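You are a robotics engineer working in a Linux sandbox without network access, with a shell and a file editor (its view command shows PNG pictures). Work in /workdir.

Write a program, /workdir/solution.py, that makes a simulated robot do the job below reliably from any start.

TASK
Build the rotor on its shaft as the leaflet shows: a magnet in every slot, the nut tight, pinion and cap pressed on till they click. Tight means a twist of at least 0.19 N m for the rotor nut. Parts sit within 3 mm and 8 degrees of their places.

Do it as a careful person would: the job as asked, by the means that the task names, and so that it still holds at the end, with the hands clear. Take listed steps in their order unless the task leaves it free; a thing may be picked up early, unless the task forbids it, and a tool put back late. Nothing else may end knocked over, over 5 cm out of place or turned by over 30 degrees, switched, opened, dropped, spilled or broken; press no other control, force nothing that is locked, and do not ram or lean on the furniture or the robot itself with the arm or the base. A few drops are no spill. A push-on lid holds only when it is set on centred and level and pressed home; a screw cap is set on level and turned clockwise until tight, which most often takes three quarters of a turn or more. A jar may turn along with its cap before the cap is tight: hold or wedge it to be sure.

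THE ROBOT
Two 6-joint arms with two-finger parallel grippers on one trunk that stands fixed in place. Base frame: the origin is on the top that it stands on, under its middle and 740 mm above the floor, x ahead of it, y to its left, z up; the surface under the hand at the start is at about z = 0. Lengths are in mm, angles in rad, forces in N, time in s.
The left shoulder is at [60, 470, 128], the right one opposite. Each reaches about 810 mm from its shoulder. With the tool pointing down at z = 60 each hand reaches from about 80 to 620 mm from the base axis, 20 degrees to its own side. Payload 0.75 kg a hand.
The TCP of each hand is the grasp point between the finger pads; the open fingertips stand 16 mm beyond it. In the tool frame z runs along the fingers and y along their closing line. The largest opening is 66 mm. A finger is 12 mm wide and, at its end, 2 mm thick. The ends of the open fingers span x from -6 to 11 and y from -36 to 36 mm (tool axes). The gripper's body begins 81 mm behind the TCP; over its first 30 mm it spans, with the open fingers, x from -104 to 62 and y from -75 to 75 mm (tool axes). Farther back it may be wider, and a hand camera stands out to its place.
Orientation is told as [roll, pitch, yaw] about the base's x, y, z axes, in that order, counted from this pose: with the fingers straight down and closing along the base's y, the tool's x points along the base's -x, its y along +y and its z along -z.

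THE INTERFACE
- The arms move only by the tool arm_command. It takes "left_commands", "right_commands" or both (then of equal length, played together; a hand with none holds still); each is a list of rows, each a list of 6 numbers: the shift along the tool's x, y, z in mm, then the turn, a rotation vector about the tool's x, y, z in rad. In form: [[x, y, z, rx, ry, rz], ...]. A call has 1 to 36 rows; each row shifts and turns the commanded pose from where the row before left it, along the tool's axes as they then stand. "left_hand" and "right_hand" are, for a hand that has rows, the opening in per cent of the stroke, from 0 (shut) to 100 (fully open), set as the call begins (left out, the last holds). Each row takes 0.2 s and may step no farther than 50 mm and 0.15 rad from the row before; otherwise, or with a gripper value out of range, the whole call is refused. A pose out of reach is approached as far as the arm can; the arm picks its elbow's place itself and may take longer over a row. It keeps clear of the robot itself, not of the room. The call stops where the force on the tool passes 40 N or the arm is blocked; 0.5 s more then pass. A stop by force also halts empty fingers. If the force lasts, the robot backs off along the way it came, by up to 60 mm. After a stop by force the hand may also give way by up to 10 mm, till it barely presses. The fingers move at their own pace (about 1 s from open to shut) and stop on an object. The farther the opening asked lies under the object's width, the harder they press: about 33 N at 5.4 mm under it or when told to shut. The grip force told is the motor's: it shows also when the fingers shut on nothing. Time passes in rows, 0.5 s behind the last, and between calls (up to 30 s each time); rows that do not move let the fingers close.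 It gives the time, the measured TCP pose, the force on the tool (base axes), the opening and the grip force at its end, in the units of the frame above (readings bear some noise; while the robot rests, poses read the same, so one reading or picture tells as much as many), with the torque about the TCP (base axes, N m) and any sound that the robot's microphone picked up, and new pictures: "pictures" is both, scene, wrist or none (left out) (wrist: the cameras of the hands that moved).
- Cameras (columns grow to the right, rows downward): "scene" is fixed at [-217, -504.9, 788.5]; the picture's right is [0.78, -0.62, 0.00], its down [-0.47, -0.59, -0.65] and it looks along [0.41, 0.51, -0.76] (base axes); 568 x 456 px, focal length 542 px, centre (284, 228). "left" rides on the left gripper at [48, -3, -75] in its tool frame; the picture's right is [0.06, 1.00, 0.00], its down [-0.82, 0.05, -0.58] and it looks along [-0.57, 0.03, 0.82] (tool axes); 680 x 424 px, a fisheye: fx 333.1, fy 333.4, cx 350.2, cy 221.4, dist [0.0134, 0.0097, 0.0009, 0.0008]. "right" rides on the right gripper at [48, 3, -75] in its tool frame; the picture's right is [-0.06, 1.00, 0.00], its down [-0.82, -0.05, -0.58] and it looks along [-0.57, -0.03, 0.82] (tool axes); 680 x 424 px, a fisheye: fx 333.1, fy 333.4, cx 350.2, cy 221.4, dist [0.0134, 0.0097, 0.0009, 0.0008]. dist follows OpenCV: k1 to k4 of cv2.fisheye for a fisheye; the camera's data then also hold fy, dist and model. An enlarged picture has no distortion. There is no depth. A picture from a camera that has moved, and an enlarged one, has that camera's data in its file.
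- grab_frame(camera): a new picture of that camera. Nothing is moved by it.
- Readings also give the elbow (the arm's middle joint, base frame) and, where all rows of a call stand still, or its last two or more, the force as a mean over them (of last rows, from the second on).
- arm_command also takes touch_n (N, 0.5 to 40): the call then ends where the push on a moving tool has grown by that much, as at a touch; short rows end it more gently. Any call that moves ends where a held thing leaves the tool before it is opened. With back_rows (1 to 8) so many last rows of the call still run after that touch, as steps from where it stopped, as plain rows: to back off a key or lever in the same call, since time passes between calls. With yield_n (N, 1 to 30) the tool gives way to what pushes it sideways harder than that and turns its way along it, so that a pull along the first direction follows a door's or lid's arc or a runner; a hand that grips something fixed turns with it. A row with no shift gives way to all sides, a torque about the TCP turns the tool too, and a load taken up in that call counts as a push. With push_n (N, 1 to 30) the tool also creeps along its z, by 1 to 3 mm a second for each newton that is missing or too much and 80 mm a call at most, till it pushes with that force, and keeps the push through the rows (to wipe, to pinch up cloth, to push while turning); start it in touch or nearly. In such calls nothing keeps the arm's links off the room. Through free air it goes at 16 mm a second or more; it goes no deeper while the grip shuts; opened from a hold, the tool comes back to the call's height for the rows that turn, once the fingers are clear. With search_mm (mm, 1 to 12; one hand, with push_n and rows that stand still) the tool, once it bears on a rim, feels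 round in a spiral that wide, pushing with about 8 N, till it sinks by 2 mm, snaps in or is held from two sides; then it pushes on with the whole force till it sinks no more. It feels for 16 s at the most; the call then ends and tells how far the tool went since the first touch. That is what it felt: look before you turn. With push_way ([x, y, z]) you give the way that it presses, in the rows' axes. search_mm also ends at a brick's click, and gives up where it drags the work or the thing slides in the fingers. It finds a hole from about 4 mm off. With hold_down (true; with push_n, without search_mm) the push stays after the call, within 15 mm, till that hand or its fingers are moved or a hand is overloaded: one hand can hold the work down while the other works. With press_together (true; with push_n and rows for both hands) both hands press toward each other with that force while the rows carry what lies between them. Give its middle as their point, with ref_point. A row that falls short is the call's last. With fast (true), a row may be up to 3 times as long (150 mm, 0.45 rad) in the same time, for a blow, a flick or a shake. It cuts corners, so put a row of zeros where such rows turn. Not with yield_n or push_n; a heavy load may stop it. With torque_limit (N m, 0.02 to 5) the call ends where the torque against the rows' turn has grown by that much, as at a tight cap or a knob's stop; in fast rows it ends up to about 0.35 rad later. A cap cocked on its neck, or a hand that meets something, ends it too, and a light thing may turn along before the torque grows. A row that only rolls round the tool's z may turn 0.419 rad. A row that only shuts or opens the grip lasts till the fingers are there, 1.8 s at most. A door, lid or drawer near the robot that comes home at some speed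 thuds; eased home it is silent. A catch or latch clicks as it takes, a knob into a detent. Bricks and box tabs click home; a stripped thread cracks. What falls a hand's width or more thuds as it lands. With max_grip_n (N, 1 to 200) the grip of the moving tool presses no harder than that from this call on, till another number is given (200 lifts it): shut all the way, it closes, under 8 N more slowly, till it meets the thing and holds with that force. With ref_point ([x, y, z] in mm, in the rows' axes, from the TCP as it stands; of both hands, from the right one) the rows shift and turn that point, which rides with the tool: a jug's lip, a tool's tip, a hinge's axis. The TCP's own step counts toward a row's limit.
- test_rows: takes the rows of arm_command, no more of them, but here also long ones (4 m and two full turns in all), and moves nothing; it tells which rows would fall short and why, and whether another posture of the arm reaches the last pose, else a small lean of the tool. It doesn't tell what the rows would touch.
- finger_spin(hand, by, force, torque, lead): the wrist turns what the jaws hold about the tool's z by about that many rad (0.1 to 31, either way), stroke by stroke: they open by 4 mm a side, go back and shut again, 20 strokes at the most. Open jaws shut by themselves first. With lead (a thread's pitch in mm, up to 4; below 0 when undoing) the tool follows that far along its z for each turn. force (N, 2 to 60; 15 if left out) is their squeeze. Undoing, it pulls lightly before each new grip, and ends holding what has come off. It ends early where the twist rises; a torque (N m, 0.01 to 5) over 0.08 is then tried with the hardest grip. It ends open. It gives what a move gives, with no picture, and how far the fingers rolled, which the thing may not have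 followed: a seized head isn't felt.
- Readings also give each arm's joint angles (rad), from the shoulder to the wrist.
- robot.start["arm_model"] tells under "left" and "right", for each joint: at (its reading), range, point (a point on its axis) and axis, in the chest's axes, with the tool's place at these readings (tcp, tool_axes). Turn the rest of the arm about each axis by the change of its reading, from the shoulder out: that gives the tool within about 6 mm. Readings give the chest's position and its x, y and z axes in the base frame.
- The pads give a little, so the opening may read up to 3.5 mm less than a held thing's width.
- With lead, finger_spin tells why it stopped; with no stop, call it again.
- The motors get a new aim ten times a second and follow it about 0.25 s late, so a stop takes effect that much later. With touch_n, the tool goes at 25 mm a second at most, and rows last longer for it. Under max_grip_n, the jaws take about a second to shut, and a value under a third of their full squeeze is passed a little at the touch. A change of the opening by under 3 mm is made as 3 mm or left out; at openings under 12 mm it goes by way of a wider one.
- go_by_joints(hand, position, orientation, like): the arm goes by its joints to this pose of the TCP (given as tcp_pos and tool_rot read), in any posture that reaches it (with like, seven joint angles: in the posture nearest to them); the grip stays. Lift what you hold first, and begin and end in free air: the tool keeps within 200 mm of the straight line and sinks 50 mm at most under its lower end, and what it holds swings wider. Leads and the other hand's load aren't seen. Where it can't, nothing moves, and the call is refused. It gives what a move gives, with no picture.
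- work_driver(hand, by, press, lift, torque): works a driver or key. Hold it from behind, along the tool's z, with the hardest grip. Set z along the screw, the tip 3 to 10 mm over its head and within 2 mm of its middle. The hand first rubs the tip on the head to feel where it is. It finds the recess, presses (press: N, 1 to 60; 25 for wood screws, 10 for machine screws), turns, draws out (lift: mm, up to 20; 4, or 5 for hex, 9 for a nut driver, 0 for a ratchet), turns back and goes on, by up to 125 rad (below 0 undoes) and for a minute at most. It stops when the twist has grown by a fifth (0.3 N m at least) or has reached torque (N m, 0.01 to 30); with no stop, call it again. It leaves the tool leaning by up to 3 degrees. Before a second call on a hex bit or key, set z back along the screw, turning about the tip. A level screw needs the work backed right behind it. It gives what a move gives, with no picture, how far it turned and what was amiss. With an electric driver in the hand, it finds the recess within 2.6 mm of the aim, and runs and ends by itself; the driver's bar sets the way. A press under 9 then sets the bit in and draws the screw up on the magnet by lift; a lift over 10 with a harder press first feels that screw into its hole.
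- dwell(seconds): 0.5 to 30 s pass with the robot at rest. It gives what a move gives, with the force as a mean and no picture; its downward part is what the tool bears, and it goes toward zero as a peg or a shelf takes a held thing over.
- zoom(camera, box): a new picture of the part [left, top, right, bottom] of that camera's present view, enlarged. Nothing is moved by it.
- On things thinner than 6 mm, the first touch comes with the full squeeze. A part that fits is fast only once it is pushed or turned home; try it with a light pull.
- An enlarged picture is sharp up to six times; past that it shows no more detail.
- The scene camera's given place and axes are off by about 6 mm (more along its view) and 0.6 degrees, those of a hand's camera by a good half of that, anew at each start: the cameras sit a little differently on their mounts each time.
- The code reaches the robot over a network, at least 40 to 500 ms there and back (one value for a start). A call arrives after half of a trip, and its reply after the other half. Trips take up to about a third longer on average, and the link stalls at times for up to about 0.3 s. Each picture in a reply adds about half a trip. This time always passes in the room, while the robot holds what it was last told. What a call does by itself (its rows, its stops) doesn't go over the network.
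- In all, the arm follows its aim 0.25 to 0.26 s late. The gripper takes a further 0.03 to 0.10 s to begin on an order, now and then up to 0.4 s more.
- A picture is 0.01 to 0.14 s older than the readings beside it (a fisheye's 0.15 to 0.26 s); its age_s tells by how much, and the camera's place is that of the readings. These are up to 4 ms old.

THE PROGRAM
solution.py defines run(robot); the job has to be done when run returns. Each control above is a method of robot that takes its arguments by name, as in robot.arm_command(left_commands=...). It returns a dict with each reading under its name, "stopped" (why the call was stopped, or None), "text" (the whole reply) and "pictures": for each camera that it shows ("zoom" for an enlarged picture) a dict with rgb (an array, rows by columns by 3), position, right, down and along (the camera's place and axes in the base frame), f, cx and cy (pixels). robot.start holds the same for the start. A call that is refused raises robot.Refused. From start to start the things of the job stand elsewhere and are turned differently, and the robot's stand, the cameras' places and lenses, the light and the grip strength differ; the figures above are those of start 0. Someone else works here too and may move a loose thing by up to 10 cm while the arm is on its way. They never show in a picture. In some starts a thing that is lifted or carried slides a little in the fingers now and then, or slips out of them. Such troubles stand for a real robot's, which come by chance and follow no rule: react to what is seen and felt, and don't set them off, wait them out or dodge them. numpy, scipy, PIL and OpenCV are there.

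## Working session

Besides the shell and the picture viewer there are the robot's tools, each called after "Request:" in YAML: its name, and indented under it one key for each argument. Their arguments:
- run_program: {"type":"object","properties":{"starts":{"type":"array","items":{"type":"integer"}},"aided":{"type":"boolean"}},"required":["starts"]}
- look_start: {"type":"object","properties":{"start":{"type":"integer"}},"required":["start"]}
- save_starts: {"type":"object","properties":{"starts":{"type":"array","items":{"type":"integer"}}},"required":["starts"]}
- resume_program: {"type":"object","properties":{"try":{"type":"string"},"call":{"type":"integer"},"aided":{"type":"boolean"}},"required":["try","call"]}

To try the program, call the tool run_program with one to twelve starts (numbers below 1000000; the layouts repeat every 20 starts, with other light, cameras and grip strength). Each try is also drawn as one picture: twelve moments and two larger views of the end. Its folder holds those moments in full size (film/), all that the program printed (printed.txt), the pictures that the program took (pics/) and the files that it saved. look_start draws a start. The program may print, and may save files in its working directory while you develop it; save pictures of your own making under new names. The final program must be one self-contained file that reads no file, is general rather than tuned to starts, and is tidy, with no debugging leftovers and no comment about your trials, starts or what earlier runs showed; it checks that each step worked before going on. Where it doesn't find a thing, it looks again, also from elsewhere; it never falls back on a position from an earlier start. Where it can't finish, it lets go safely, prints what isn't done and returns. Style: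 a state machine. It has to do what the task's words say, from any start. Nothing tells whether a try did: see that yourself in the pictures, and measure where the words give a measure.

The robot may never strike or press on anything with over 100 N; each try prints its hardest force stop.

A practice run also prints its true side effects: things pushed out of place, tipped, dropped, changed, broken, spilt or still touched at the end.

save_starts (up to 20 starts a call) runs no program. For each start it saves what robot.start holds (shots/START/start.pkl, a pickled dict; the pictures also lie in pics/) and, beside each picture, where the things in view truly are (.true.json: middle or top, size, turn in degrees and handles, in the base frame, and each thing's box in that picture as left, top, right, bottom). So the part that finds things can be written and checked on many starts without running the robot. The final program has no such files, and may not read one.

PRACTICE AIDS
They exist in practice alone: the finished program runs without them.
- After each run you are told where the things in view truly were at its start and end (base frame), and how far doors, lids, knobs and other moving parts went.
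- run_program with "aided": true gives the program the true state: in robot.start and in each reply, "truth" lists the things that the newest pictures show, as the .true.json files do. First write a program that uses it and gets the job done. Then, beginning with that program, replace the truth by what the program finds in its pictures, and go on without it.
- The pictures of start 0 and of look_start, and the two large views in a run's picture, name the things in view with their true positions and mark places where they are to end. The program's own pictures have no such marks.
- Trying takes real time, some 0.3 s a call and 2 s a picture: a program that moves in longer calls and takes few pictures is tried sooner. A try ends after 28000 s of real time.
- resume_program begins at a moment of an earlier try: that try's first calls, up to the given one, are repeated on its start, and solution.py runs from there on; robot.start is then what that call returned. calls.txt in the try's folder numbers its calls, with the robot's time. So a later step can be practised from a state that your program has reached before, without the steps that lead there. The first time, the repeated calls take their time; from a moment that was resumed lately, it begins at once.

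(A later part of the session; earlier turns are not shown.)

```bash
cd /workdir && cat src/i_job.py
```

```text
# ---------------------------------------------------------------- the job

# A spiral of places about the middle of a seat, for one try at entering after the other.
SHIFTS = [(0, 0), *(0.33 * k ** 0.5 * np.array([np.cos(2.4 * k), np.sin(2.4 * k)]) for k in range(30))]
FORCES = (12, 18, 25, 34, 34)
KEY_TOP = 101.0
PITCH, ROLL_END, TIGHT = 1.5, 2.9, 0.36
# How often each of these may come up in one step.
PATIENCE = {"trouble": 12, "survey": 8, "right": 10, "miss": len(SHIFTS), "press": len(FORCES) + 2, "stroke": 20}


class Job(Work):
    """The state machine. Each state is a method that gives the name of the next."""

    def __init__(self, robot):
        super().__init__(robot)
        self.ready = []
        self.tries = Counter()
        self.spot = self.place = self.grip = self.fit = None
        self.at_seat, self.proud, self.reason = False, 0.0, ""

    def run(self, state="prepare"):
        while state:
            try:
                state = getattr(self, state)()
            except Exception as trouble:
                self.reason = str(trouble)
                self.tries["trouble"] += 1
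                worn_out = any(self.tries[what] > limit for what, limit in PATIENCE.items())
                state = {"give_up": "finish", "finish": None}.get(state, "give_up" if worn_out else "recover")
        if self.done < len(STEPS):
            print("Not done (%s): %s" % (self.reason, ", ".join(step.kind for step in STEPS[self.done:])))

    def count(self, what, complaint):
        """Count one more try of a kind. Gives the number of those before it."""
        self.tries[what] += 1
        if self.tries[what] > PATIENCE[what]:
            raise Trouble(complaint % self.step.kind)
        return self.tries[what] - 1

    def in_vain(self):
        """Note that the part was not at the spot. Gives the next state."""
        self.duds.append(self.spot.place[:2, 3])
        return "choose" if self.tries["survey"] else "survey"

    def pinched(self, hand):
        """Lower the open hand to a pose and close it. Tells whether it has caught the part."""
        self.arm.go(raised(hand, -1), step=5, free=False)
        self.arm.set_fingers(self.part.width - 5)
        if not -3.5 < self.arm.width - self.part.width < 8:
            return False
        self.arm.set_fingers(0)
        return True

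    def set_down(self, hand):
        """Let go of what the hand has caught in this pose."""
        arm = self.arm
        self.travel(raised(hand, 15))
        arm.go(hand, step=4, free=False)
        arm.anchor()
        arm.set_fingers(self.part.opening + 4)
        arm.go(raised(arm.hand(), 30), step=8)

    def regrip_nut(self):
        """Let go of the nut, roll back and take it by its flats."""
        arm, part = self.arm, self.part
        arm.anchor()
        arm.set_fingers(part.opening)
        arm.twist(part.turn / 2 - ROLL_END - arm.wound())
        picture = arm.look(drum(arm.fixture, 32, STACK_TOP, SHAFT_TOP))
        arm.measure(picture, STACK, FIXED, np.eye(4), [0.3, 0.3, 0.1, 0.002, 0.002, 0.01], 4, 0, FINE_SCALES)
        nut = self.look_at_fitted(self.proud)
        if nut is None:
            raise Trouble("the nut does not show on the shaft")
        self.proud = nut[2, 3] - self.step.seat
        hand = arm.fixture @ upright(0, 0, nut[2, 3], yaw_of(nut)) @ inv(part.grip)
        hand = hand @ upright(0, 0, 0, part.turn * round(yaw_of(inv(hand) @ arm.hand()) / part.turn))
        if arm.hand()[2, 3] > hand[2, 3] + 6:
            arm.go(raised(hand, arm.hand()[2, 3] - hand[2, 3]), hand, step=8)
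        arm.settle(arm.posture(hand), 0.7, 0.8)
        arm.set_fingers(0)
        if not self.gripping():
            raise Trouble("the fingers missed the nut")

    # ------------------------------------------------------------ states

    def prepare(self):
        """Get each arm to know its fingertips, the fixture and its side of the bench."""
        if self.arm is None:
            for arm in self.arms.values():
                arm.go(arm.parking, opening=66)
        for side in self.arms:
            if side not in self.ready:
                arm = self.use(side)
                arm.forget()
                if not arm.find_fingertips():
                    arm.go(arm.parking @ frame((25 * self.tries["trouble"] % 110 + 25, 0, 0)))
                    raise Trouble("the fingertips do not show")
                pictures = self.scan(LINES[self.tries["trouble"] % len(LINES)])
                self.calibrate(BenchMap(arm, pictures))
                self.chart(pictures)
                self.ready.append(side)
        self.tries.clear()
        return "choose"

    def choose(self):
        """Choose the likeliest place of the next part."""
        if self.done == len(STEPS):
            return "finish"
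        self.at_seat = False
        spot = max(self.spots, key=self.promise, default=None)
        if spot is None or self.promise(spot) < max(0.5 - 0.15 * self.tries["survey"], 0.1):
            return "survey"
        self.spot = spot
        self.spots = [other for other in self.spots if other is not spot]
        self.use(spot.side)
        if self.step.slot == 0:
            self.core = upright(0, 0, self.step.seat)
        return "fetch" if self.step.kind == "magnet" and spot.score < 1 else "find"

    def survey(self):
        """Look over the bench again: by turns with each arm, and from other places each time."""
        self.count("survey", "no %s is to be found")
        side = min(self.arms, key=lambda side: (self.tries[side], side != self.arm.side))
        self.tries[side] += 1
        self.use(side)
        self.chart(self.scan(LINES[(self.tries[side] - 1) % len(LINES)]))
        return "choose"

    def find(self):
        """Look at the part from above, till the hand stands as it will take it."""
        arm, part, place = self.arm, self.part, self.spot.place
        self.duds.append(place[:2, 3])
        astray = self.tries["survey"] and self.spot.pocket is None and not part.stub
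        reach, turn = (9, 0.15) if self.step.kind == "magnet" else (18, np.pi)
        shape, least = (LOOSE_MAGNET, 0.75) if self.step.kind == "magnet" else (part.shape, 0.6)
        for looks in range(4):
            self.place, self.grip = place, self.best_grip(place, looks and part.fits == KEYED)
            if self.grip is None:
                return "fetch" if astray else self.in_vain()
            hover = hovering(self.grip, place, part)
            step = between(arm.hand(), hover)
            if looks and norm(step[:2]) < 10 and norm(step[3:]) < 0.35:
                break
            if looks and norm(step[3:]) < 0.6:
                arm.go(hover)
            else:
                self.travel(hover, opening=part.opening)
            picture = arm.look(drum(place, part.shape.radius + reach, 0, part.shape.height))
            place = arm.measure(picture, shape, BENCH, place, [reach, reach, 0.4, 0.003, 0.003, 0.2],
                                reach, turn, FINE_SCALES, least)
            if place is None:
                return "fetch" if astray else self.in_vain()
            place = upright(*place[:2, 3], self.spot.place[2, 3], yaw_of(place))
            reach, turn = 6, 0.1
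        self.spots = [spot for spot in self.spots if norm(spot.place[:2, 3] - place[:2, 3]) > 20]
        return "pick"

    def fetch(self):
        """Look for a part that has fallen anyhow, and lay it flat in a clearing."""
        arm, view = self.arm, self.best_view(self.spot.place)
        if view is None:
            return self.in_vain()
        self.travel(view, opening=66)
        found = self.look_at_fallen(self.spot.place, 18, LEVEL + TILTED)
        hand = found and self.best_pinch(*found)
        if hand is None:
            return self.in_vain()
        place, shape = found
        self.travel(raised(hand, 30), opening=self.part.opening)
        closer = arm.measure(arm.look(drum(place, shape.radius + 9, 0, shape.height)), shape, BENCH, place,
                             [4, 4, 3, 0.05, 0.05, 0.05], 5, 0, FINE_SCALES, learn=False)
        if closer is not None:
            hand, place = frame((closer - place)[:3, 3]) @ hand, closer
        if not self.pinched(hand):
            raise Trouble("the fingers missed the fallen %s" % self.step.kind)
        self.place = self.clearing()
        if shape in (LOOSE_MAGNET, SIDELONG_MAGNET):
            self.set_down(raised(flip(self.place)[0], 8))
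        else:
            hand = inv(upright(*place[:3, 3], yaw_of(place))) @ arm.hand()
            puts = [self.place @ turn @ hand for turn in turns(np.pi if shape is FLAT_MAGNET else np.pi / 3)]
            self.set_down(raised(max(puts, key=lambda put: arm.comfort([put], arm.width + 14, self.all_posts(0))), 1))
        return "right"

    def sweep(self):
        """Close the fingers over one slot after the other, to catch a magnet that has fallen on the core."""
        arm = self.arm
        for turn in turns(np.pi / 3):
            slot = raised(arm.fixture @ turn @ inv(arm.fixture) @ self.seat(), MAGNET.height + 2.7)
            hands = [pinch(slot @ side, 0) for side in turns(np.pi)]
            hand = max(hands, key=lambda hand: arm.comfort([hand], 50, np.array(POLE, float)))
            self.travel(raised(hand, 24), opening=50)
            if self.pinched(hand):
                self.place = self.clearing()
                self.set_down(raised(flip(self.place)[0], 12))
                return "right"
            arm.set_fingers(50)
        self.travel(self.hand_over_seat(10, self.fit, self.part.grip), opening=self.part.opening)
        self.at_seat, self.proud = False, 0.0
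        return "inspect"

    def right(self):
        """Look at the part in the clearing. Take a flat magnet with a leaning hand, and roll that till it stands."""
        arm = self.arm
        self.count("right", "the fallen %s cannot be set right")
        self.travel(arm.facing(*self.place[:2, 3], LOOK_HEIGHT + 20, arm.joints[ROLL]), opening=66)
        found = self.look_at_fallen(self.place, 22, LEVEL)
        if found is None:
            return "survey"
        place = upright(*found[0][:2, 3], 0, yaw_of(found[0]))
        self.spot = Spot(self.step.kind, arm.side, place, 1.0)
        if found[1] not in (FLAT_MAGNET, SIDELONG_MAGNET):
            return "find"
        skew = wrap(yaw_of(place) - yaw_of(self.place), np.pi)
        if abs(skew) > 0.4 or found[1] is SIDELONG_MAGNET:
            return "fetch"
        take, put = flip(upright(*place[:3, 3], yaw_of(self.place) + skew))
        self.travel(raised(take, 20), opening=30)
        if not self.pinched(take):
            raise Trouble("the fingers missed the flat magnet")
        self.set_down(raised(put @ inv(take) @ raised(take, (arm.hand() - take)[2, 3]), -1.5))
        return "right"

    def pick(self):
        """Take the part and see how it lies in the fingers."""
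        arm, part, place, hand = self.arm, self.part, self.place, self.grip
        arm.go(raised(hand, part.shape.height + part.grip[2, 3] + 8), hand, step=12)
        if arm.hand()[2, 3] > hand[2, 3] + 5:
            raise Trouble("the fingers met something beside the %s" % self.step.kind)
        arm.settle(arm.posture(hand), 0.7, 1.0)
        arm.set_fingers(0)
        if not self.gripping():
            raise Trouble("the fingers missed the %s" % self.step.kind)
        self.held = inv(arm.hand()) @ place
        self.held[1, 3] = 0
        arm.weight = part.weight
        arm.go(raised(arm.hand(), 25), step=8)
        self.look()
        self.emptied.add(self.spot.pocket)
        return "carry"

    def carry(self):
        """Bring the part next to its seat and look at both."""
        self.fit = self.best_fit(self.held)[1]
        if self.step.kind == "magnet":
            self.travel(self.hand_over_seat(22, self.fit, self.held))
        else:
            aside = self.part.shape.radius + 8 + 12 * (self.tries["unseen"] % 3)
            self.travel(self.hand_over_seat(14, self.fit, self.held, aside))
        if self.look_at_seat() is None:
            self.tries["unseen"] += 1
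            self.arm.loosen(0.015)
            self.look_at_fixture(15)
            raise Trouble("the seat of the %s does not show" % self.step.kind)
        return "enter"

    def enter(self):
        """Line the part up over its seat and dip it in."""
        arm, kind = self.arm, self.step.kind
        shift = frame((*SHIFTS[self.tries["miss"] % len(SHIFTS)], 0))
        goal = self.hand_over_seat(0, self.fit, self.held) @ shift
        for _ in range(3):
            hover = arm.dipped(arm.posture(goal), -21 if kind == "magnet" else -6)
            if norm(arm.hand(hover)[:3, 3] - arm.hand()[:3, 3]) > 4:
                arm.move(arm.chain.line(arm.joints, hover, 10))
            arm.settle(hover, 0.35, 2.5)
            self.look_at_seat()
            goal = self.hand_over_seat(0, self.fit, self.held) @ shift
            gap = arm.hand()[2, 3] - goal[2, 3]
            self.miss = between(goal, arm.hand(arm.dipped(arm.joints, gap)))[:2]  # dev
            if np.abs(between(goal, arm.hand(arm.dipped(arm.joints, gap)))[:2]).max() < 0.6:
                break
        self.at_seat, self.proud = True, 0.0
        depths = (-gap / 2, -1, 2, 5, 9 + 1.2 * arm.weight)
        arm.move([arm.dipped(arm.joints, gap + depth) for depth in depths], free=False)
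        self.sunk = goal[2, 3] - arm.hand()[2, 3]  # dev
        if goal[2, 3] - arm.hand()[2, 3] > (0.6 if kind == "bearing" else 3.5):
            return "lower"
        arm.move([arm.dipped(arm.joints, -gap - 2)], free=False)
        self.count("miss", "the %s does not enter")
        return "enter" if kind == "magnet" else "carry"

    def lower(self):
        """Slide the part down as far as the fingers can take it, and let go of it."""
        arm, step, part = self.arm, self.step, self.part
        if step.kind == "magnet":  # the magnet draws the core toward the middle of its play on the key
            self.core = upright(*self.core[:3, 3], yaw_of(self.core) / 2)
        seated = self.hand_over_seat(step.seat - step.mouth - part.stub, self.fit, self.held)
        if part.fits == KEYED:
            for yaw in (0, 0.04, -0.04, 0.08, -0.08):
                goal = raised(seated, KEY_TOP - 7 - step.seat) @ upright(0, 0, 0, yaw)
                arm.go(goal, step=6, free=False)
                if arm.hand()[2, 3] < goal[2, 3] + 3:
                    break
                arm.go(raised(goal, 9), step=6, free=False)
            else:
                raise Trouble("the %s does not pass the key" % step.kind)
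            if step.seat < KEY_TOP - 8:
                arm.go(seated @ upright(0, 0, 0, yaw), step=6, free=False)
        elif step.kind == "magnet":
            arm.go(raised(seated, step.mouth + 3.5 - seated[2, 3]), step=6, free=False)
        elif step.kind == "bearing":
            arm.press(arm.route([raised(seated, step.mouth - 4 - step.seat)], 2), 8)
        elif step.kind != "nut":
            arm.go(seated, step=4, free=False)
        if not self.gripping():
            raise Trouble("the %s has left the fingers" % step.kind)
        self.proud = (arm.hand() @ self.held)[2, 3] - step.seat
        self.short = self.proud  # dev
        self.held, arm.weight = None, 0.0
        if step.kind == "nut":
            return "screw"
        arm.set_fingers(part.opening)
        self.proud *= step.kind != "magnet"
        return "inspect"

    def screw(self):
        """Turn the nut by one stroke, the last of its way slowly, till it resists."""
        arm = self.arm
        if self.count("stroke", "the %s does not get tight"):
            self.regrip_nut()
        stroke = max(ROLL_END - arm.wound(), 0)
        quick = np.clip((self.proud - 0.8) * 2 * np.pi / PITCH, 0, stroke)
        if arm.twist(quick, torque_limit=0.3) and arm.twist(stroke - quick, 0.06, torque_limit=0.2):
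            return "screw"
        return "tighten" if "torque grew" in arm.text and self.proud < 2.5 else "screw"

    def tighten(self):
        """Twist the seated nut in small steps, till it has borne the full torque."""
        arm, torques = self.arm, []
        while len(torques) < 14 and np.sum(np.greater(torques, TIGHT)) < 2 and arm.twist(0.015):
            torques.append(arm.torque)
        self.note = torques  # dev
        if np.sum(np.greater(torques, TIGHT - 0.06)) < 2 or not self.gripping():
            return "screw"
        print("The nut is tightened with %.2f N m." % max(torques))
        arm.anchor()
        arm.set_fingers(self.part.opening)
        self.tries["tight"], self.proud = 1, 0.0
        return "inspect"

    def inspect(self):
        """See how the part sits, and say what it still needs."""
        arm, step = self.arm, self.step
        view = upright(*self.seat()[:2, 3], step.seat + self.proud + self.part.shape.height + 15, yaw_of(arm.hand()))
        rise = max(view[2, 3] - arm.hand()[2, 3], 0)
        arm.go(raised(arm.hand(), rise), step=10)
        if not arm.reaches(*raised(view, 5)[:3, 3]):
            arm = self.use(next(side for side in self.arms if side != arm.side))
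            view = arm.facing(*self.seat()[:2, 3], view[2, 3])
            self.travel(view)
            self.look_at_fixture()
        place = self.look_at_fitted(self.proud)
        for shift, proud in ((6, 0), (0, self.proud), (10, (step.mouth - step.seat) / 2), (3, step.mouth - step.seat)):
            if place is None:
                arm.go(raised(view, max(self.top() + 8 - view[2, 3], proud)) @ frame((shift, 0, 0)), step=10)
                place = self.look_at_fitted(proud)
        if place is None or place[2, 3] < step.seat - 3:
            unswept, self.at_seat = self.at_seat, False
            if step.kind == "magnet" and unswept:
                return "sweep"
            raise Trouble("the %s is not on its seat" % step.kind)
        self.proud = place[2, 3] - step.seat
        self.check = between(inv(arm.fixture) @ self.seat(), place)  # dev
        if step.kind == "nut" and (self.proud > 1.5 or not self.tries["tight"]):
            self.tries["stroke"] += 1
            return "screw"
        clicked = step.kind in CLICKING and arm.clicks > 0
        unheard = step.kind in CLICKING and not clicked and self.tries["press"] < len(FORCES)
        firm = clicked or self.tries["press"] > 2
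        if unheard or self.proud > (2.5 if firm else 2.0 if step.kind in ("magnet", "nut") else 1.0):
            return "press"
        if step.kind in CLICKING:
            print("The %s is pressed on; %s click was heard." % (step.kind, "its" if clicked else "no"))
        self.yaws.append(yaw_of(place))
        self.tries.clear()
        self.duds.clear()
        return "choose"

    def press(self):
        """Press on the part with the fingertips, harder each time."""
        arm = self.arm
        force = FORCES[min(self.count("press", "the %s does not go home"), len(FORCES) - 1)]
        opening, height = self.part.push
        home = upright(*self.seat()[:2, 3], self.step.seat + height, yaw_of(arm.hand())) @ frame((3.3, 0, 0))
        over = raised(home, max(self.proud, 0) + 4)
        clear = raised(home, max(self.top() + 6 - home[2, 3], self.proud + self.part.shape.height - height + 8))
        arm.go(clear, step=10, opening=opening)
        arm.settle(arm.posture(clear), 0.6, 2)
        arm.go(over, step=6)
        arm.settle(arm.posture(over), 0.6, 2)
        path = arm.route([home], 2)
        arm.move(path[:2], free=False)
        arm.press(path[1:], force)
        self.proud = max(arm.hand()[2, 3] - home[2, 3], 0)
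        return "inspect"

    def recover(self):
        """Take the load off the arm, get clear, and go on from where the part now is."""
        arm = self.arm
        if arm is None:
            return "prepare"
        arm.anchor()
        if len(self.ready) < len(self.arms):
            return "prepare"
        if self.done == len(STEPS):
            return "finish"
        self.mishaps.append(arm.hand())
        if arm.chain.room(arm.joints) < 0.05:
            arm.follow([np.clip(arm.joints, *(arm.chain.limits + [0.1, -0.1]).T)], free=False)
        if self.held is not None and self.gripping():
            arm.go(raised(arm.hand(), max(self.safe_height() - arm.hand()[2, 3], 5)), step=8, free=False)
            self.at_seat = False
            return "carry" if self.tries["trouble"] % 3 else "put_back"
        if self.held is not None:
            self.at_seat, self.proud = norm((arm.hand() - arm.fixture)[:2, 3]) < 55, 0.0
        self.held, arm.weight = None, 0.0
        if arm.width < self.part.opening - 3:
            arm.set_fingers(self.part.opening)
        return "inspect" if self.at_seat else "survey"

    def put_back(self):
        """Set the part in the fingers down where it came from."""
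        arm = self.arm
        hand = self.place @ inv(self.held)
        self.travel(raised(hand, 20))
        arm.settle(arm.posture(raised(hand, 20)), 0.5)
        arm.go(hand, step=4, free=False)
        self.held, arm.weight = None, 0.0
        arm.set_fingers(self.part.opening)
        self.emptied.discard(self.spot.pocket)
        self.spots.append(self.spot._replace(place=self.place))
        return "choose"

    def give_up(self):
        """Let go of what is in the fingers."""
        self.arm.anchor()
        if self.held is not None and self.gripping():
            self.put_back()
        self.arm.set_fingers(self.part.opening)
        return "finish"

    def finish(self):
        """Get the hand clear."""
        self.arm.park(self.safe_height(), self.posts())
        self.arm.set_fingers(66)


def run(robot):
    Job(robot).run()
```

```bash
cd /workdir && cat src/h_work.py
```

```text
# ---------------------------------------------------------------- the parts and their order

# grip: the part's pose in the upright hand; leans: how the hand may be pitched from that; turn: the angle between
# equally good grips; fits: the same for its seat; rest: the height at which it is laid out; stub: how far it reaches
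# below its origin; weight: its load in N; push: the opening for pressing on it, and the height of the face pressed.
Part = namedtuple("Part", "shape width opening grip leans turn fits rest stub weight push")
FREE, KEYED = np.pi / 12, 2 * np.pi
PARTS = {
    "ring": Part(RING, 56, 66, upright(-3, 0, -1.5), [0, 0.25], FREE, KEYED, 0, 0, 2.0, (30, 8)),
    "core": Part(CORE, 56, 66, upright(-3, 0, -6), [0, 0.25], FREE, KEYED, 0, 0, 3.4, (26, 20)),
    "magnet": Part(MAGNET, 18, 28, upright(-2.5, 0, -13), [0, 0.25, -0.3], np.pi, np.pi, 6, 0, 0, (12.5, 20)),
    "nut": Part(NUT, 24, 40, upright(0, 0, -2.7), [0], np.pi / 3, FREE, 0, 0, 0, None),
    "pinion": Part(PINION, 20.6, 36, upright(-3, 0, -3, np.pi / 12), [0], np.pi / 6, FREE, 20, 12, 0, (13.5, 14)),
    "bearing": Part(BEARING, 30, 44, upright(-3, 0, -2.5), [0], FREE, FREE, 0, 0, 0, (20, 9)),
    "cap": Part(CAP, 17, 32, upright(-3, 0, -6), [0], FREE, FREE, 0, 0, 0, (0, 15)),
}
CLICKING = ("pinion", "cap")

# seat: the height at which the part ends; mouth: the height at which it begins to enter.
Step = namedtuple("Step", "kind seat mouth slot", defaults=[None])
PINION_TOP = SHAFT_TOP + JOURNAL_TOP
STEPS = [Step("ring", COLLAR, SHAFT_TOP),
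         Step("core", 54, SHAFT_TOP), *(Step("magnet", 54, 74, slot) for slot in range(6)),
         Step("core", 74, SHAFT_TOP), *(Step("magnet", 74, 94, slot) for slot in range(6)),
         Step("ring", 94, SHAFT_TOP), Step("nut", STACK_TOP, SHAFT_TOP), Step("pinion", SHAFT_TOP, SHAFT_TOP),
         Step("bearing", SHAFT_TOP + GEAR_HEIGHT - 0.3, PINION_TOP), Step("cap", PINION_TOP - 9.2, PINION_TOP)]


# ---------------------------------------------------------------- what is known of the work

Spot = namedtuple("Spot", "kind side place score pocket", defaults=[None])
POCKETS = [upright(x, y, PARTS["magnet"].rest) for y in (33, -33) for x in range(-90, 91, 36)]
POLE = [(0, 0, 25, 999), (0, 0, 45, 60)]
LEAFLET_SLOPE = [(0, 30), (16, 60), (32, 90), (50, 135), (75, 175), (100, 220), (130, 260), (170, 260)]
LOW_THINGS = {"blue": 6.4, "red": 12.0, "warm": 20.0}  # the heights of the fixture's plate, the tray and the block
LOOK_HEIGHT, LEAN_BACK, STEEP, CRAMPED = 62.0, -0.2, -0.88, -4.0
LINES = (170, 240, 130, 205)
LEANS = sorted(product(np.linspace(-0.09, 0.09, 5), repeat=2), key=norm)
STEADY, SLID = [0.5, 0.2, 2.5, 0.003, 0.006, 0.05], [2.5, 0.3, 2.5, 0.02, 0.08, 0.06]


def turns(angle):
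    return [upright(0, 0, 0, yaw) for yaw in np.arange(0, 2 * np.pi - 0.01, angle)]


LEVEL = [(np.eye(4), 0.02)]  # guesses at how a fallen part is tilted, each with its doubt
TILTED = [(pitched(turn, 0.4) @ inv(turn), 0.15) for turn in turns(np.pi / 4)]


class Work:
    """Keeps track of the parts on the bench, in the hand and on the shaft, and measures them."""

    def __init__(self, robot):
        self.robot = robot
        self.arms = {side: Arm(robot, side) for side in ("right", "left")}
        self.arm = self.held = self.core = self.tray = None
        self.spots, self.duds, self.mishaps, self.yaws = [], [], [], []
        self.emptied, self.leaflet, self.low_things = set(), {}, {}

    @property
    def done(self):
        return len(self.yaws)

    @property
    def step(self):
        return STEPS[self.done]

    @property
    def part(self):
        return PARTS[self.step.kind]

    def stack(self):
        """The radius and the top of each thing that is on the fixture."""
        shapes = [(PARTS[step.kind].shape, step.seat) for step in STEPS[:self.done]]
        return [(26, COLLAR), (10, SHAFT_TOP), *((shape.radius, seat + shape.height) for shape, seat in shapes)]

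    def top(self):
        return max(top for _, top in self.stack())

    def safe_height(self):
        """The height of the fingertips at which they and their load pass over everything."""
        return self.top() + 18 + (0 if self.held is None else self.part.stub - self.held[2, 3])

    def posts(self, but=None):
        """What stands in the way of the arm at work, as upright posts, but for what stands at a place."""
        arm = self.arm
        posts = [*POLE, (*arm.shoulder, 92, 999), (*arm.shoulder, 110, 25), *self.leaflet.get(arm.side, []),
                 *((*arm.fixture[:2, 3], *disc) for disc in self.stack())]
        for spot in self.spots:
            shape = PARTS[spot.kind].shape
            if spot.side == arm.side and spot.score > 0.6 and (but is None or norm(spot.place[:2, 3] - but) > 25):
                posts.append((*spot.place[:2, 3], shape.radius, spot.place[2, 3] + shape.height))
        return np.array(posts, float)

    def all_posts(self, above, but=None):
        """The posts and the low things of the bench, as far as they rise above a height."""
        posts = np.vstack([self.posts(but), *self.low_things[self.arm.side]])
        return posts[posts[:, 3] > above]

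    def rotors(self):
        """The fixture's shape with the parts on it, to be found by its plate and by the top of its stack.

        Only the parts that sit without play lend it their edges.
        """
        rotor = FIXTURE
        for step, yaw in zip(STEPS, self.yaws):
            shape = PARTS[step.kind].shape
            if step.slot is None:
                posts = [(radius, step.seat + foot, step.seat + top)
                         for radius, foot, top in [(shape.radius + 1, 0, shape.level), *shape.posts]]
                firm = step.kind in ("nut", "pinion")
                rotor = rotor.within(posts, [moved(upright(0, 0, step.seat, yaw), shape.edges)] * firm)
        stack = rotor.within([])
        stack.level, radius = max((top, radius) for radius, top in self.stack() if radius > 25)
        stack.face = arc(radius, stack.level)
        return [stack, rotor] if self.step.seat >= STACK_TOP else [rotor, stack]

    def seat(self):
        """Where the part in work is to end, in the arm's frame."""
        step = self.step
        if step.slot is None:
            return self.arm.fixture @ upright(0, 0, step.seat)
        return self.arm.fixture @ self.core @ upright(0, 0, 0, SLOT_ANGLES[step.slot]) @ upright(SLOT_RADIUS, 0, 0)

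    def load(self):
        """The corners of a body that holds the part in the fingers, in the hand's axes."""
        shape = self.part.shape
        if self.step.kind == "magnet":
            return apply(self.held, [(x, y, z) for x in (-3.5, 3.5) for y in (-10, 10) for z in (-0.5, 21)])
        return drum(self.held, shape.radius + 1.5, -1 - self.part.stub, shape.height + 1)

    def behind_shaft(self, hand):
        """Whether the shaft is on the camera's side of the fingertips."""
        return apply(inv(hand), self.arm.fixture[:3, 3] + [0, 0, hand[2, 3]])[0] < 0

    def gripping(self):
        return abs(self.arm.width - self.part.width) < 3.5

    # ------------------------------------------------------------ choosing poses

    def hand_over_seat(self, height, fit, held, aside=0.0):
        """The hand's pose that has the part's lowest point at this height over the mouth of its seat."""
        step = self.step
        hand = raised(self.seat() @ fit, step.mouth + self.part.stub + height - step.seat) @ inv(held)
        return frame(rot([0, 0, yaw_of(hand)]) @ [aside, 0, 0]) @ hand

    def best_fit(self, held):
        """The room that the best turn of the part on its seat leaves the arm, and that turn."""
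        arm, part, posts = self.arm, self.part, np.array(POLE, float)
        aside = 0 if self.step.kind == "magnet" else part.shape.radius + 8
        options = []
        for fit in turns(part.fits):
            poses = [self.hand_over_seat(16, fit, held, way) for way in (0, aside)]
            room = arm.comfort(poses, part.width, posts)
            if self.step.kind == "magnet":
                room -= 22 * self.behind_shaft(poses[0])
            elif room > -np.inf:
                room -= abs(arm.posture(poses[0])[ROLL])
            options.append((room, fit))
        return max(options, key=lambda option: option[0])

    def best_grip(self, place, keyed):
        """The hand's pose for taking the part at a place that leaves the most room and has not failed, or None."""
        arm, part, posts = self.arm, self.part, self.posts(place[:2, 3])
        leans = part.leans if arm.reaches(*self.seat()[:2, 3], self.step.mouth + 25) else [LEAN_BACK]
        options = []
        for turn, lean in product(turns(part.turn), leans):
            hand = pitched(place @ turn @ inv(part.grip), lean)
            room = arm.comfort([hand, hovering(hand, place, part)], part.opening, posts)
            if room > CRAMPED:
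                room -= 30 * abs(lean) + 15 * self.failures(hand)
                room = min(room, self.best_fit(inv(hand) @ place)[0] + 5) if keyed else room
                options.append((room - 2 * abs(arm.posture(hand)[ROLL] - arm.joints[ROLL]), hand))
        return best(options)

    def failures(self, hand):
        """How often something has gone wrong with the hand in about this pose."""
        return sum(norm((pose - hand)[:2, 3]) < 30 and norm(between(pose, hand)[3:]) < 0.2 for pose in self.mishaps)

    def best_view(self, place):
        """The pose from which the hand has the most room to look down on a place, or None."""
        arm, posts = self.arm, self.posts()
        views = [arm.facing(*place[:2, 3], self.safe_height(), roll) for roll in (0, 0.8, -0.8, 1.6, -1.6, 2.6, -2.6)]
        rooms = [(arm.comfort([view], 66, posts), view) for view in views]
        return best([(room - 5 * self.behind_shaft(view), view) for room, view in rooms if room > 0])

    def best_pinch(self, place, shape):
        """The hand's pose for taking a fallen part across its middle, where it is most level, or None."""
        arm, part = self.arm, self.part
        middle = apply(place, [0, 0, shape.height / 2]) - [0, 0, 2.5]
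        posts, options = self.all_posts(middle[2] + 2, middle[:2]), []
        for turn, lean in product(turns(np.pi / 2 if shape is FLAT_MAGNET else part.turn), (0, 0.25, -0.25, 0.5, -0.5)):
            hand = pinch(upright(*middle, yaw_of(place @ turn)), lean)
            room = arm.comfort([hand, raised(hand, 30)], part.opening, posts)
            if room > 2 * CRAMPED:
                options.append((room - 8 * abs(lean) - 40 * abs((place @ turn)[2, 1]) - 15 * self.failures(hand), hand))
        return best(options)

    def clearing(self):
        """A free place on the bench, at which the leaning hand has room to stand a magnet up."""
        arm, posts = self.arm, self.all_posts(0)
        places = [upright(*arm.shoulder, 0, -swing * arm.sign) @ upright(reach, 0, 0, np.pi + yaw)
                  for swing, yaw, reach in product((0.5, 0.35, 0.7, 0.2, 1, 1.3), (0.7, -0.7, 1.2, -1.2), (230, 270))]
        return max(places, key=lambda place: min(arm.comfort(flip(place), 28, posts),
                                                 np.hypot(*(posts[:, :2] - place[:2, 3]).T).min() - 45))

    def use(self, side):
        """Put one arm to work, with the other out of its way."""
        if self.arm not in (None, self.arms[side]):
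            self.arm.park(self.safe_height(), self.posts())
        self.arm = self.arms[side]
        self.arm.clicks = 0
        return self.arm

    def travel(self, goal, **options):
        self.arm.travel(goal, self.safe_height(), self.posts(), **options)

    # ------------------------------------------------------------ looking at the rotor

    def look(self, points=()):
        """A picture of these points. The part in the fingers is measured in it, then left out of it."""
        arm, part = self.arm, self.part
        if self.held is None:
            return arm.look(points)
        if not self.gripping():
            raise Trouble("the %s is not in the fingers" % self.step.kind)
        small = self.step.kind == "magnet"
        picture = arm.look([*points, *apply(arm.hand(), self.load() * [1.3, 1.3, 1])], fingers_too=small)
        if small and len(points) and self.behind_shaft(arm.hand()):
            picture.cover(apply(inv(arm.camera()), drum(arm.fixture, 9, STACK_TOP, SHAFT_TOP)))
        held = arm.measure(picture, part.shape, HELD, self.held, STEADY, 3, 0, FINE_SCALES, 0.72)
        for tilt, least in ((0, 0.7), (0.2, 0.7), (-0.2, 0.7), (0.4, 0.7), (-0.4, 0.7), (0, 0.55)):
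            if held is None:
                guess = frame((-3, 0, 4)) @ pitched(np.eye(4), tilt) @ frame((3, 0, -4)) @ self.held
                held = arm.measure(picture, part.shape, HELD, guess, SLID, 7, 0.15, SCALES, least)
        if held is None:
            raise Trouble("the %s does not show in the fingers" % self.step.kind)
        self.held = held
        picture.cover(apply(inv(arm.mount), self.load()))
        return arm.unfingered(picture)

    def look_at_fixture(self, reach=4.0):
        """Measure the fixture. Gives the picture, or None if it does not show."""
        arm, wide = self.arm, reach > 10
        picture = self.look([*drum(arm.fixture, 60, 0, 0), *drum(arm.fixture, 16, STACK_TOP, self.top())])
        for rotor in self.rotors():
            found = arm.measure(picture, rotor, FIXED, np.eye(4), EXACT, reach, 0.1 * wide, SCALES if wide else [1])
            if found is not None:
                return picture
        return None

    def look_at_core(self):
        """Measure the top core with its empty slots. Gives the picture, or None if it does not show."""
        arm = self.arm
        picture = self.look(drum(arm.fixture @ self.core, 32, 20, 20))
        shape = Shape(28, 20, 0, [arc(28, 20), SLOTS[len(SLOTS) // 6 * self.step.slot:]], [keyed_bore(20)],
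                      [(9, 0, SHAFT_TOP - self.core[2, 3])])
        core = arm.measure(picture, shape, FIXED, self.core, [0.2, 0.2, 0.1, 0.002, 0.002, 0.02], 4)
        if core is None:
            return None
        self.core = upright(*core[:2, 3], self.core[2, 3], yaw_of(core))
        return picture

    def look_at_seat(self):
        return self.look_at_core() if self.step.kind == "magnet" else self.look_at_fixture()

    def look_at_fitted(self, proud):
        """The place on the fixture of the part in work, sought about so far above its seat, or None."""
        arm, step, part = self.arm, self.step, self.part
        if step.kind == "magnet":
            picture = self.look_at_core()
            seat = inv(arm.fixture) @ self.seat()
            flush = picture and arm.measure(picture, SUNK_MAGNET, FIXED, seat, [0.3, 0.3, 0.2, 0.01, 0.01, 0.03],
                                            0.5, least=0.7)
            if flush is not None or picture is None:
                return flush
            return arm.measure(picture, LOOSE_MAGNET, FIXED, raised(seat, proud), [0.5, 0.5, 3, 0.04, 0.04, 0.03],
                               3.5, 0, SCALES, 0.8)
        guess = raised(self.seat(), proud)
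        picture = arm.look(drum(guess, part.shape.radius + 8, 0, part.shape.height))
        keyed = part.fits == KEYED
        shape = part.shape.within([(11.2 if keyed else 8.1, 0, SHAFT_TOP - guess[2, 3])] * (step.mouth == SHAFT_TOP))
        axis = (inv(guess) @ arm.hand())[:3, 1]
        for tilt in (0, 0.25, -0.25)[:3 if proud > 3 else 1]:
            place = inv(arm.fixture) @ guess @ frame(rotation=rot(axis * tilt))
            place = arm.measure(picture, shape, FIXED, place, [0.4, 0.4, 3.5, 0.06, 0.06, 0.1], 5,
                                0.1 if keyed else np.pi, SCALES, 0.7)
            if place is not None:
                break
        return place

    # ------------------------------------------------------------ looking over the bench

    def look_at_fallen(self, place, reach, tilts):
        """The pose and the shape of the fallen part near a place, or None."""
        arm, part = self.arm, self.part
        picture = arm.look(drum(place, reach + part.shape.radius + 4, -5, 25))
        shapes = (FLAT_MAGNET, LOOSE_MAGNET, SIDELONG_MAGNET) if self.step.kind == "magnet" else (part.shape,)
        for (tilt, doubt), shape in product(tilts, shapes):
            found = arm.measure(picture, shape, BENCH, place @ tilt, [reach, reach, reach / 2, doubt, doubt, 0.2],
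                                reach, np.pi, FINE_SCALES, 0.75, learn=False)
            if found is not None:
                return found, shape
        return None

    def lock_on(self, picture, spot, lean):
        """Try to fit the fixture near a spot, with a guess at how far the hand leans from its readings."""
        arm = self.arm
        arm.offsets[[FOREARM, WRIST]], arm.fixture = lean, upright(*spot, 0, np.pi)
        found, _ = match(picture, FIXTURE, arm.sight(picture, FIXED, np.eye(4)), 30, 1, SCALES[::2])[0]
        found = arm.camera(picture) @ found
        arm.fixture = upright(*found[:2, 3], 0, yaw_of(found))
        return arm.measure(picture, FIXTURE, FIXED, np.eye(4), EXACT, 15, 0.1, SCALES, 0.7) is not None

    def calibrate(self, bench):
        """Find the fixture, and learn the arm's offsets by looking at it from three sides."""
        arm = self.arm
        for spot, _ in bench.find("fixture", [(arm.shoulder, 130), ((0, 0), 80)], 0.25):
            toward = (spot - arm.shoulder) / norm(spot - arm.shoulder)
            arm.offsets[[FOREARM, WRIST]], arm.fixture = 0, upright(*spot, 0, np.pi)
            self.travel(arm.facing(*(spot - 50 * toward), 160))
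            pictures = [arm.look(drum(arm.fixture, 85, 0, 60))]
            if any(self.lock_on(pictures[0], spot, lean) for lean in LEANS):
                break
        else:
            raise Trouble("the fixture is not to be found")
        for roll in (1.9, -1.9, 0):
            self.travel(arm.facing(*(arm.fixture[:2, 3] - 15 * toward), SHAFT_TOP + 25, roll))
            pictures.append(self.look_at_fixture(15))
        if None in pictures:
            raise Trouble("the fixture does not show from all sides")
        arm.fixture = arm.fixture @ min(turns(np.pi / 2), key=lambda turn: self.key_brightness(pictures, turn))

    def key_brightness(self, pictures, turn):
        """How bright the pictures are where the black key would be if the fixture had this turn."""
        values = []
        for picture in pictures:
            pose = self.arm.sight(picture, FIXED, turn)
            pixels = picture.project(apply(pose, FIXTURE.shown(KEY, inv(pose)[:3, 3])[:, :3]))[None]
            if pixels.size:
                values += picture.sample(picture.smooth, pixels)[picture.sees(pixels)].max(1).tolist()
        return np.median(values) if values else np.inf

    def scan(self, x):
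        """Pictures of the arm's side of the bench, taken along a line."""
        arm, pictures = self.arm, []
        for y, pitch in ((310, 0.25), (200, 0.25), (90, 0.25), (90, 0)):
            self.travel(pitched(upright(x, y * arm.sign, 224, -arm.sign * np.pi / 2), pitch), opening=66)
            pictures.append(arm.glance())
        return pictures

    def chart(self, pictures):
        """Note what the pictures of the arm at work show on the bench."""
        arm = self.arm
        for picture in pictures:
            picture.cover(apply(inv(arm.camera(picture)), drum(arm.fixture, 29, COLLAR, STACK_TOP)))
        bench = BenchMap(arm, pictures)
        skip = [(arm.shoulder, 120), (arm.shoulder - [120, 0], 130), ((0, 0), 60), ((-20, -55 * arm.sign), 120),
                ((200, -600 * arm.sign), 540)]
        self.spots = [spot for spot in self.spots if spot.side != arm.side]
        for kind in ("ring", "core", "nut", "pinion", "bearing", "cap"):
            for place, score in bench.find("block" if kind == "pinion" else kind, [(arm.fixture[:2, 3], 55), *skip]):
                self.spots.append(Spot(kind, arm.side, upright(*place, PARTS[kind].rest), score))
        tray = bench.tray()
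        if tray is not None and tray[1, 3] * arm.sign > 0:
            if self.tray is not None and tray[:3, 0] @ self.tray[:3, 0] < 0:
                tray = tray @ upright(0, 0, 0, np.pi)
            self.tray = tray
            self.spots += [Spot("magnet", arm.side, tray @ pocket, 1.0, number)
                           for number, pocket in enumerate(POCKETS) if number not in self.emptied]
        known = [(spot.place[:2, 3], 12) for spot in self.spots if spot.side == arm.side and spot.score > 0.7]
        for place, length in bench.patches("pale", 3) + bench.patches("pale", 15):
            unlike = abs(length - self.part.width - 1)
            if unlike < 0.4 * length and all(norm(place - middle) > radius for middle, radius in skip + known):
                self.spots.append(Spot(self.step.kind, arm.side, upright(*place, self.part.rest),
                                       0.4 - unlike / 100))
                known.append((place, 12))
        self.low_things[arm.side] = [(x, y, 5, top) for colour, top in LOW_THINGS.items()
                                     for x, y in bench.places(colour, 6)]
        leaflet = np.unique(np.round(bench.largest("pale", 9, arm.fixture[0, 3]) / 8) * 8, axis=0)
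        foot = {y: x for x, y in leaflet[::-1]}
        self.leaflet[arm.side] = [(x + back, y, 8, top) for y, x in foot.items() for back, top in LEAFLET_SLOPE]

    def promise(self, spot):
        """How likely a spot is to hold the part in work. Each vain look at it counts against it."""
        vain = sum(norm(dud - spot.place[:2, 3]) < 15 for dud in self.duds)
        own_side = spot.place[1, 3] * self.arms[spot.side].sign > 0
        return (spot.kind == self.step.kind) * spot.score * (1.2 if own_side else 1) * 0.6 ** vain


def pinch(place, lean):
    """The pose of the hand that leans by this much and has the ends of its fingers about a place."""
    return pitched(raised(place, 5 * abs(np.sin(lean)) + 0.5), lean) @ frame((3.3, 0, 0))


def flip(place):
    """The poses of the hand that takes a flat magnet at a place, and that sets it upright there."""
    take = pinch(place @ frame((-2, 0, 0)), STEEP)
    return take, place @ pitched(upright(0, 0, 10, np.pi), np.pi / 2) @ frame((0, 0, -2.5)) @ inv(place) @ take


def hovering(hand, place, part):
    """The pose above a grip from which the hand looks at the part."""
    return raised(hand, LOOK_HEIGHT + max(place[2, 3] - part.rest, 0) - hand[2, 3])
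```

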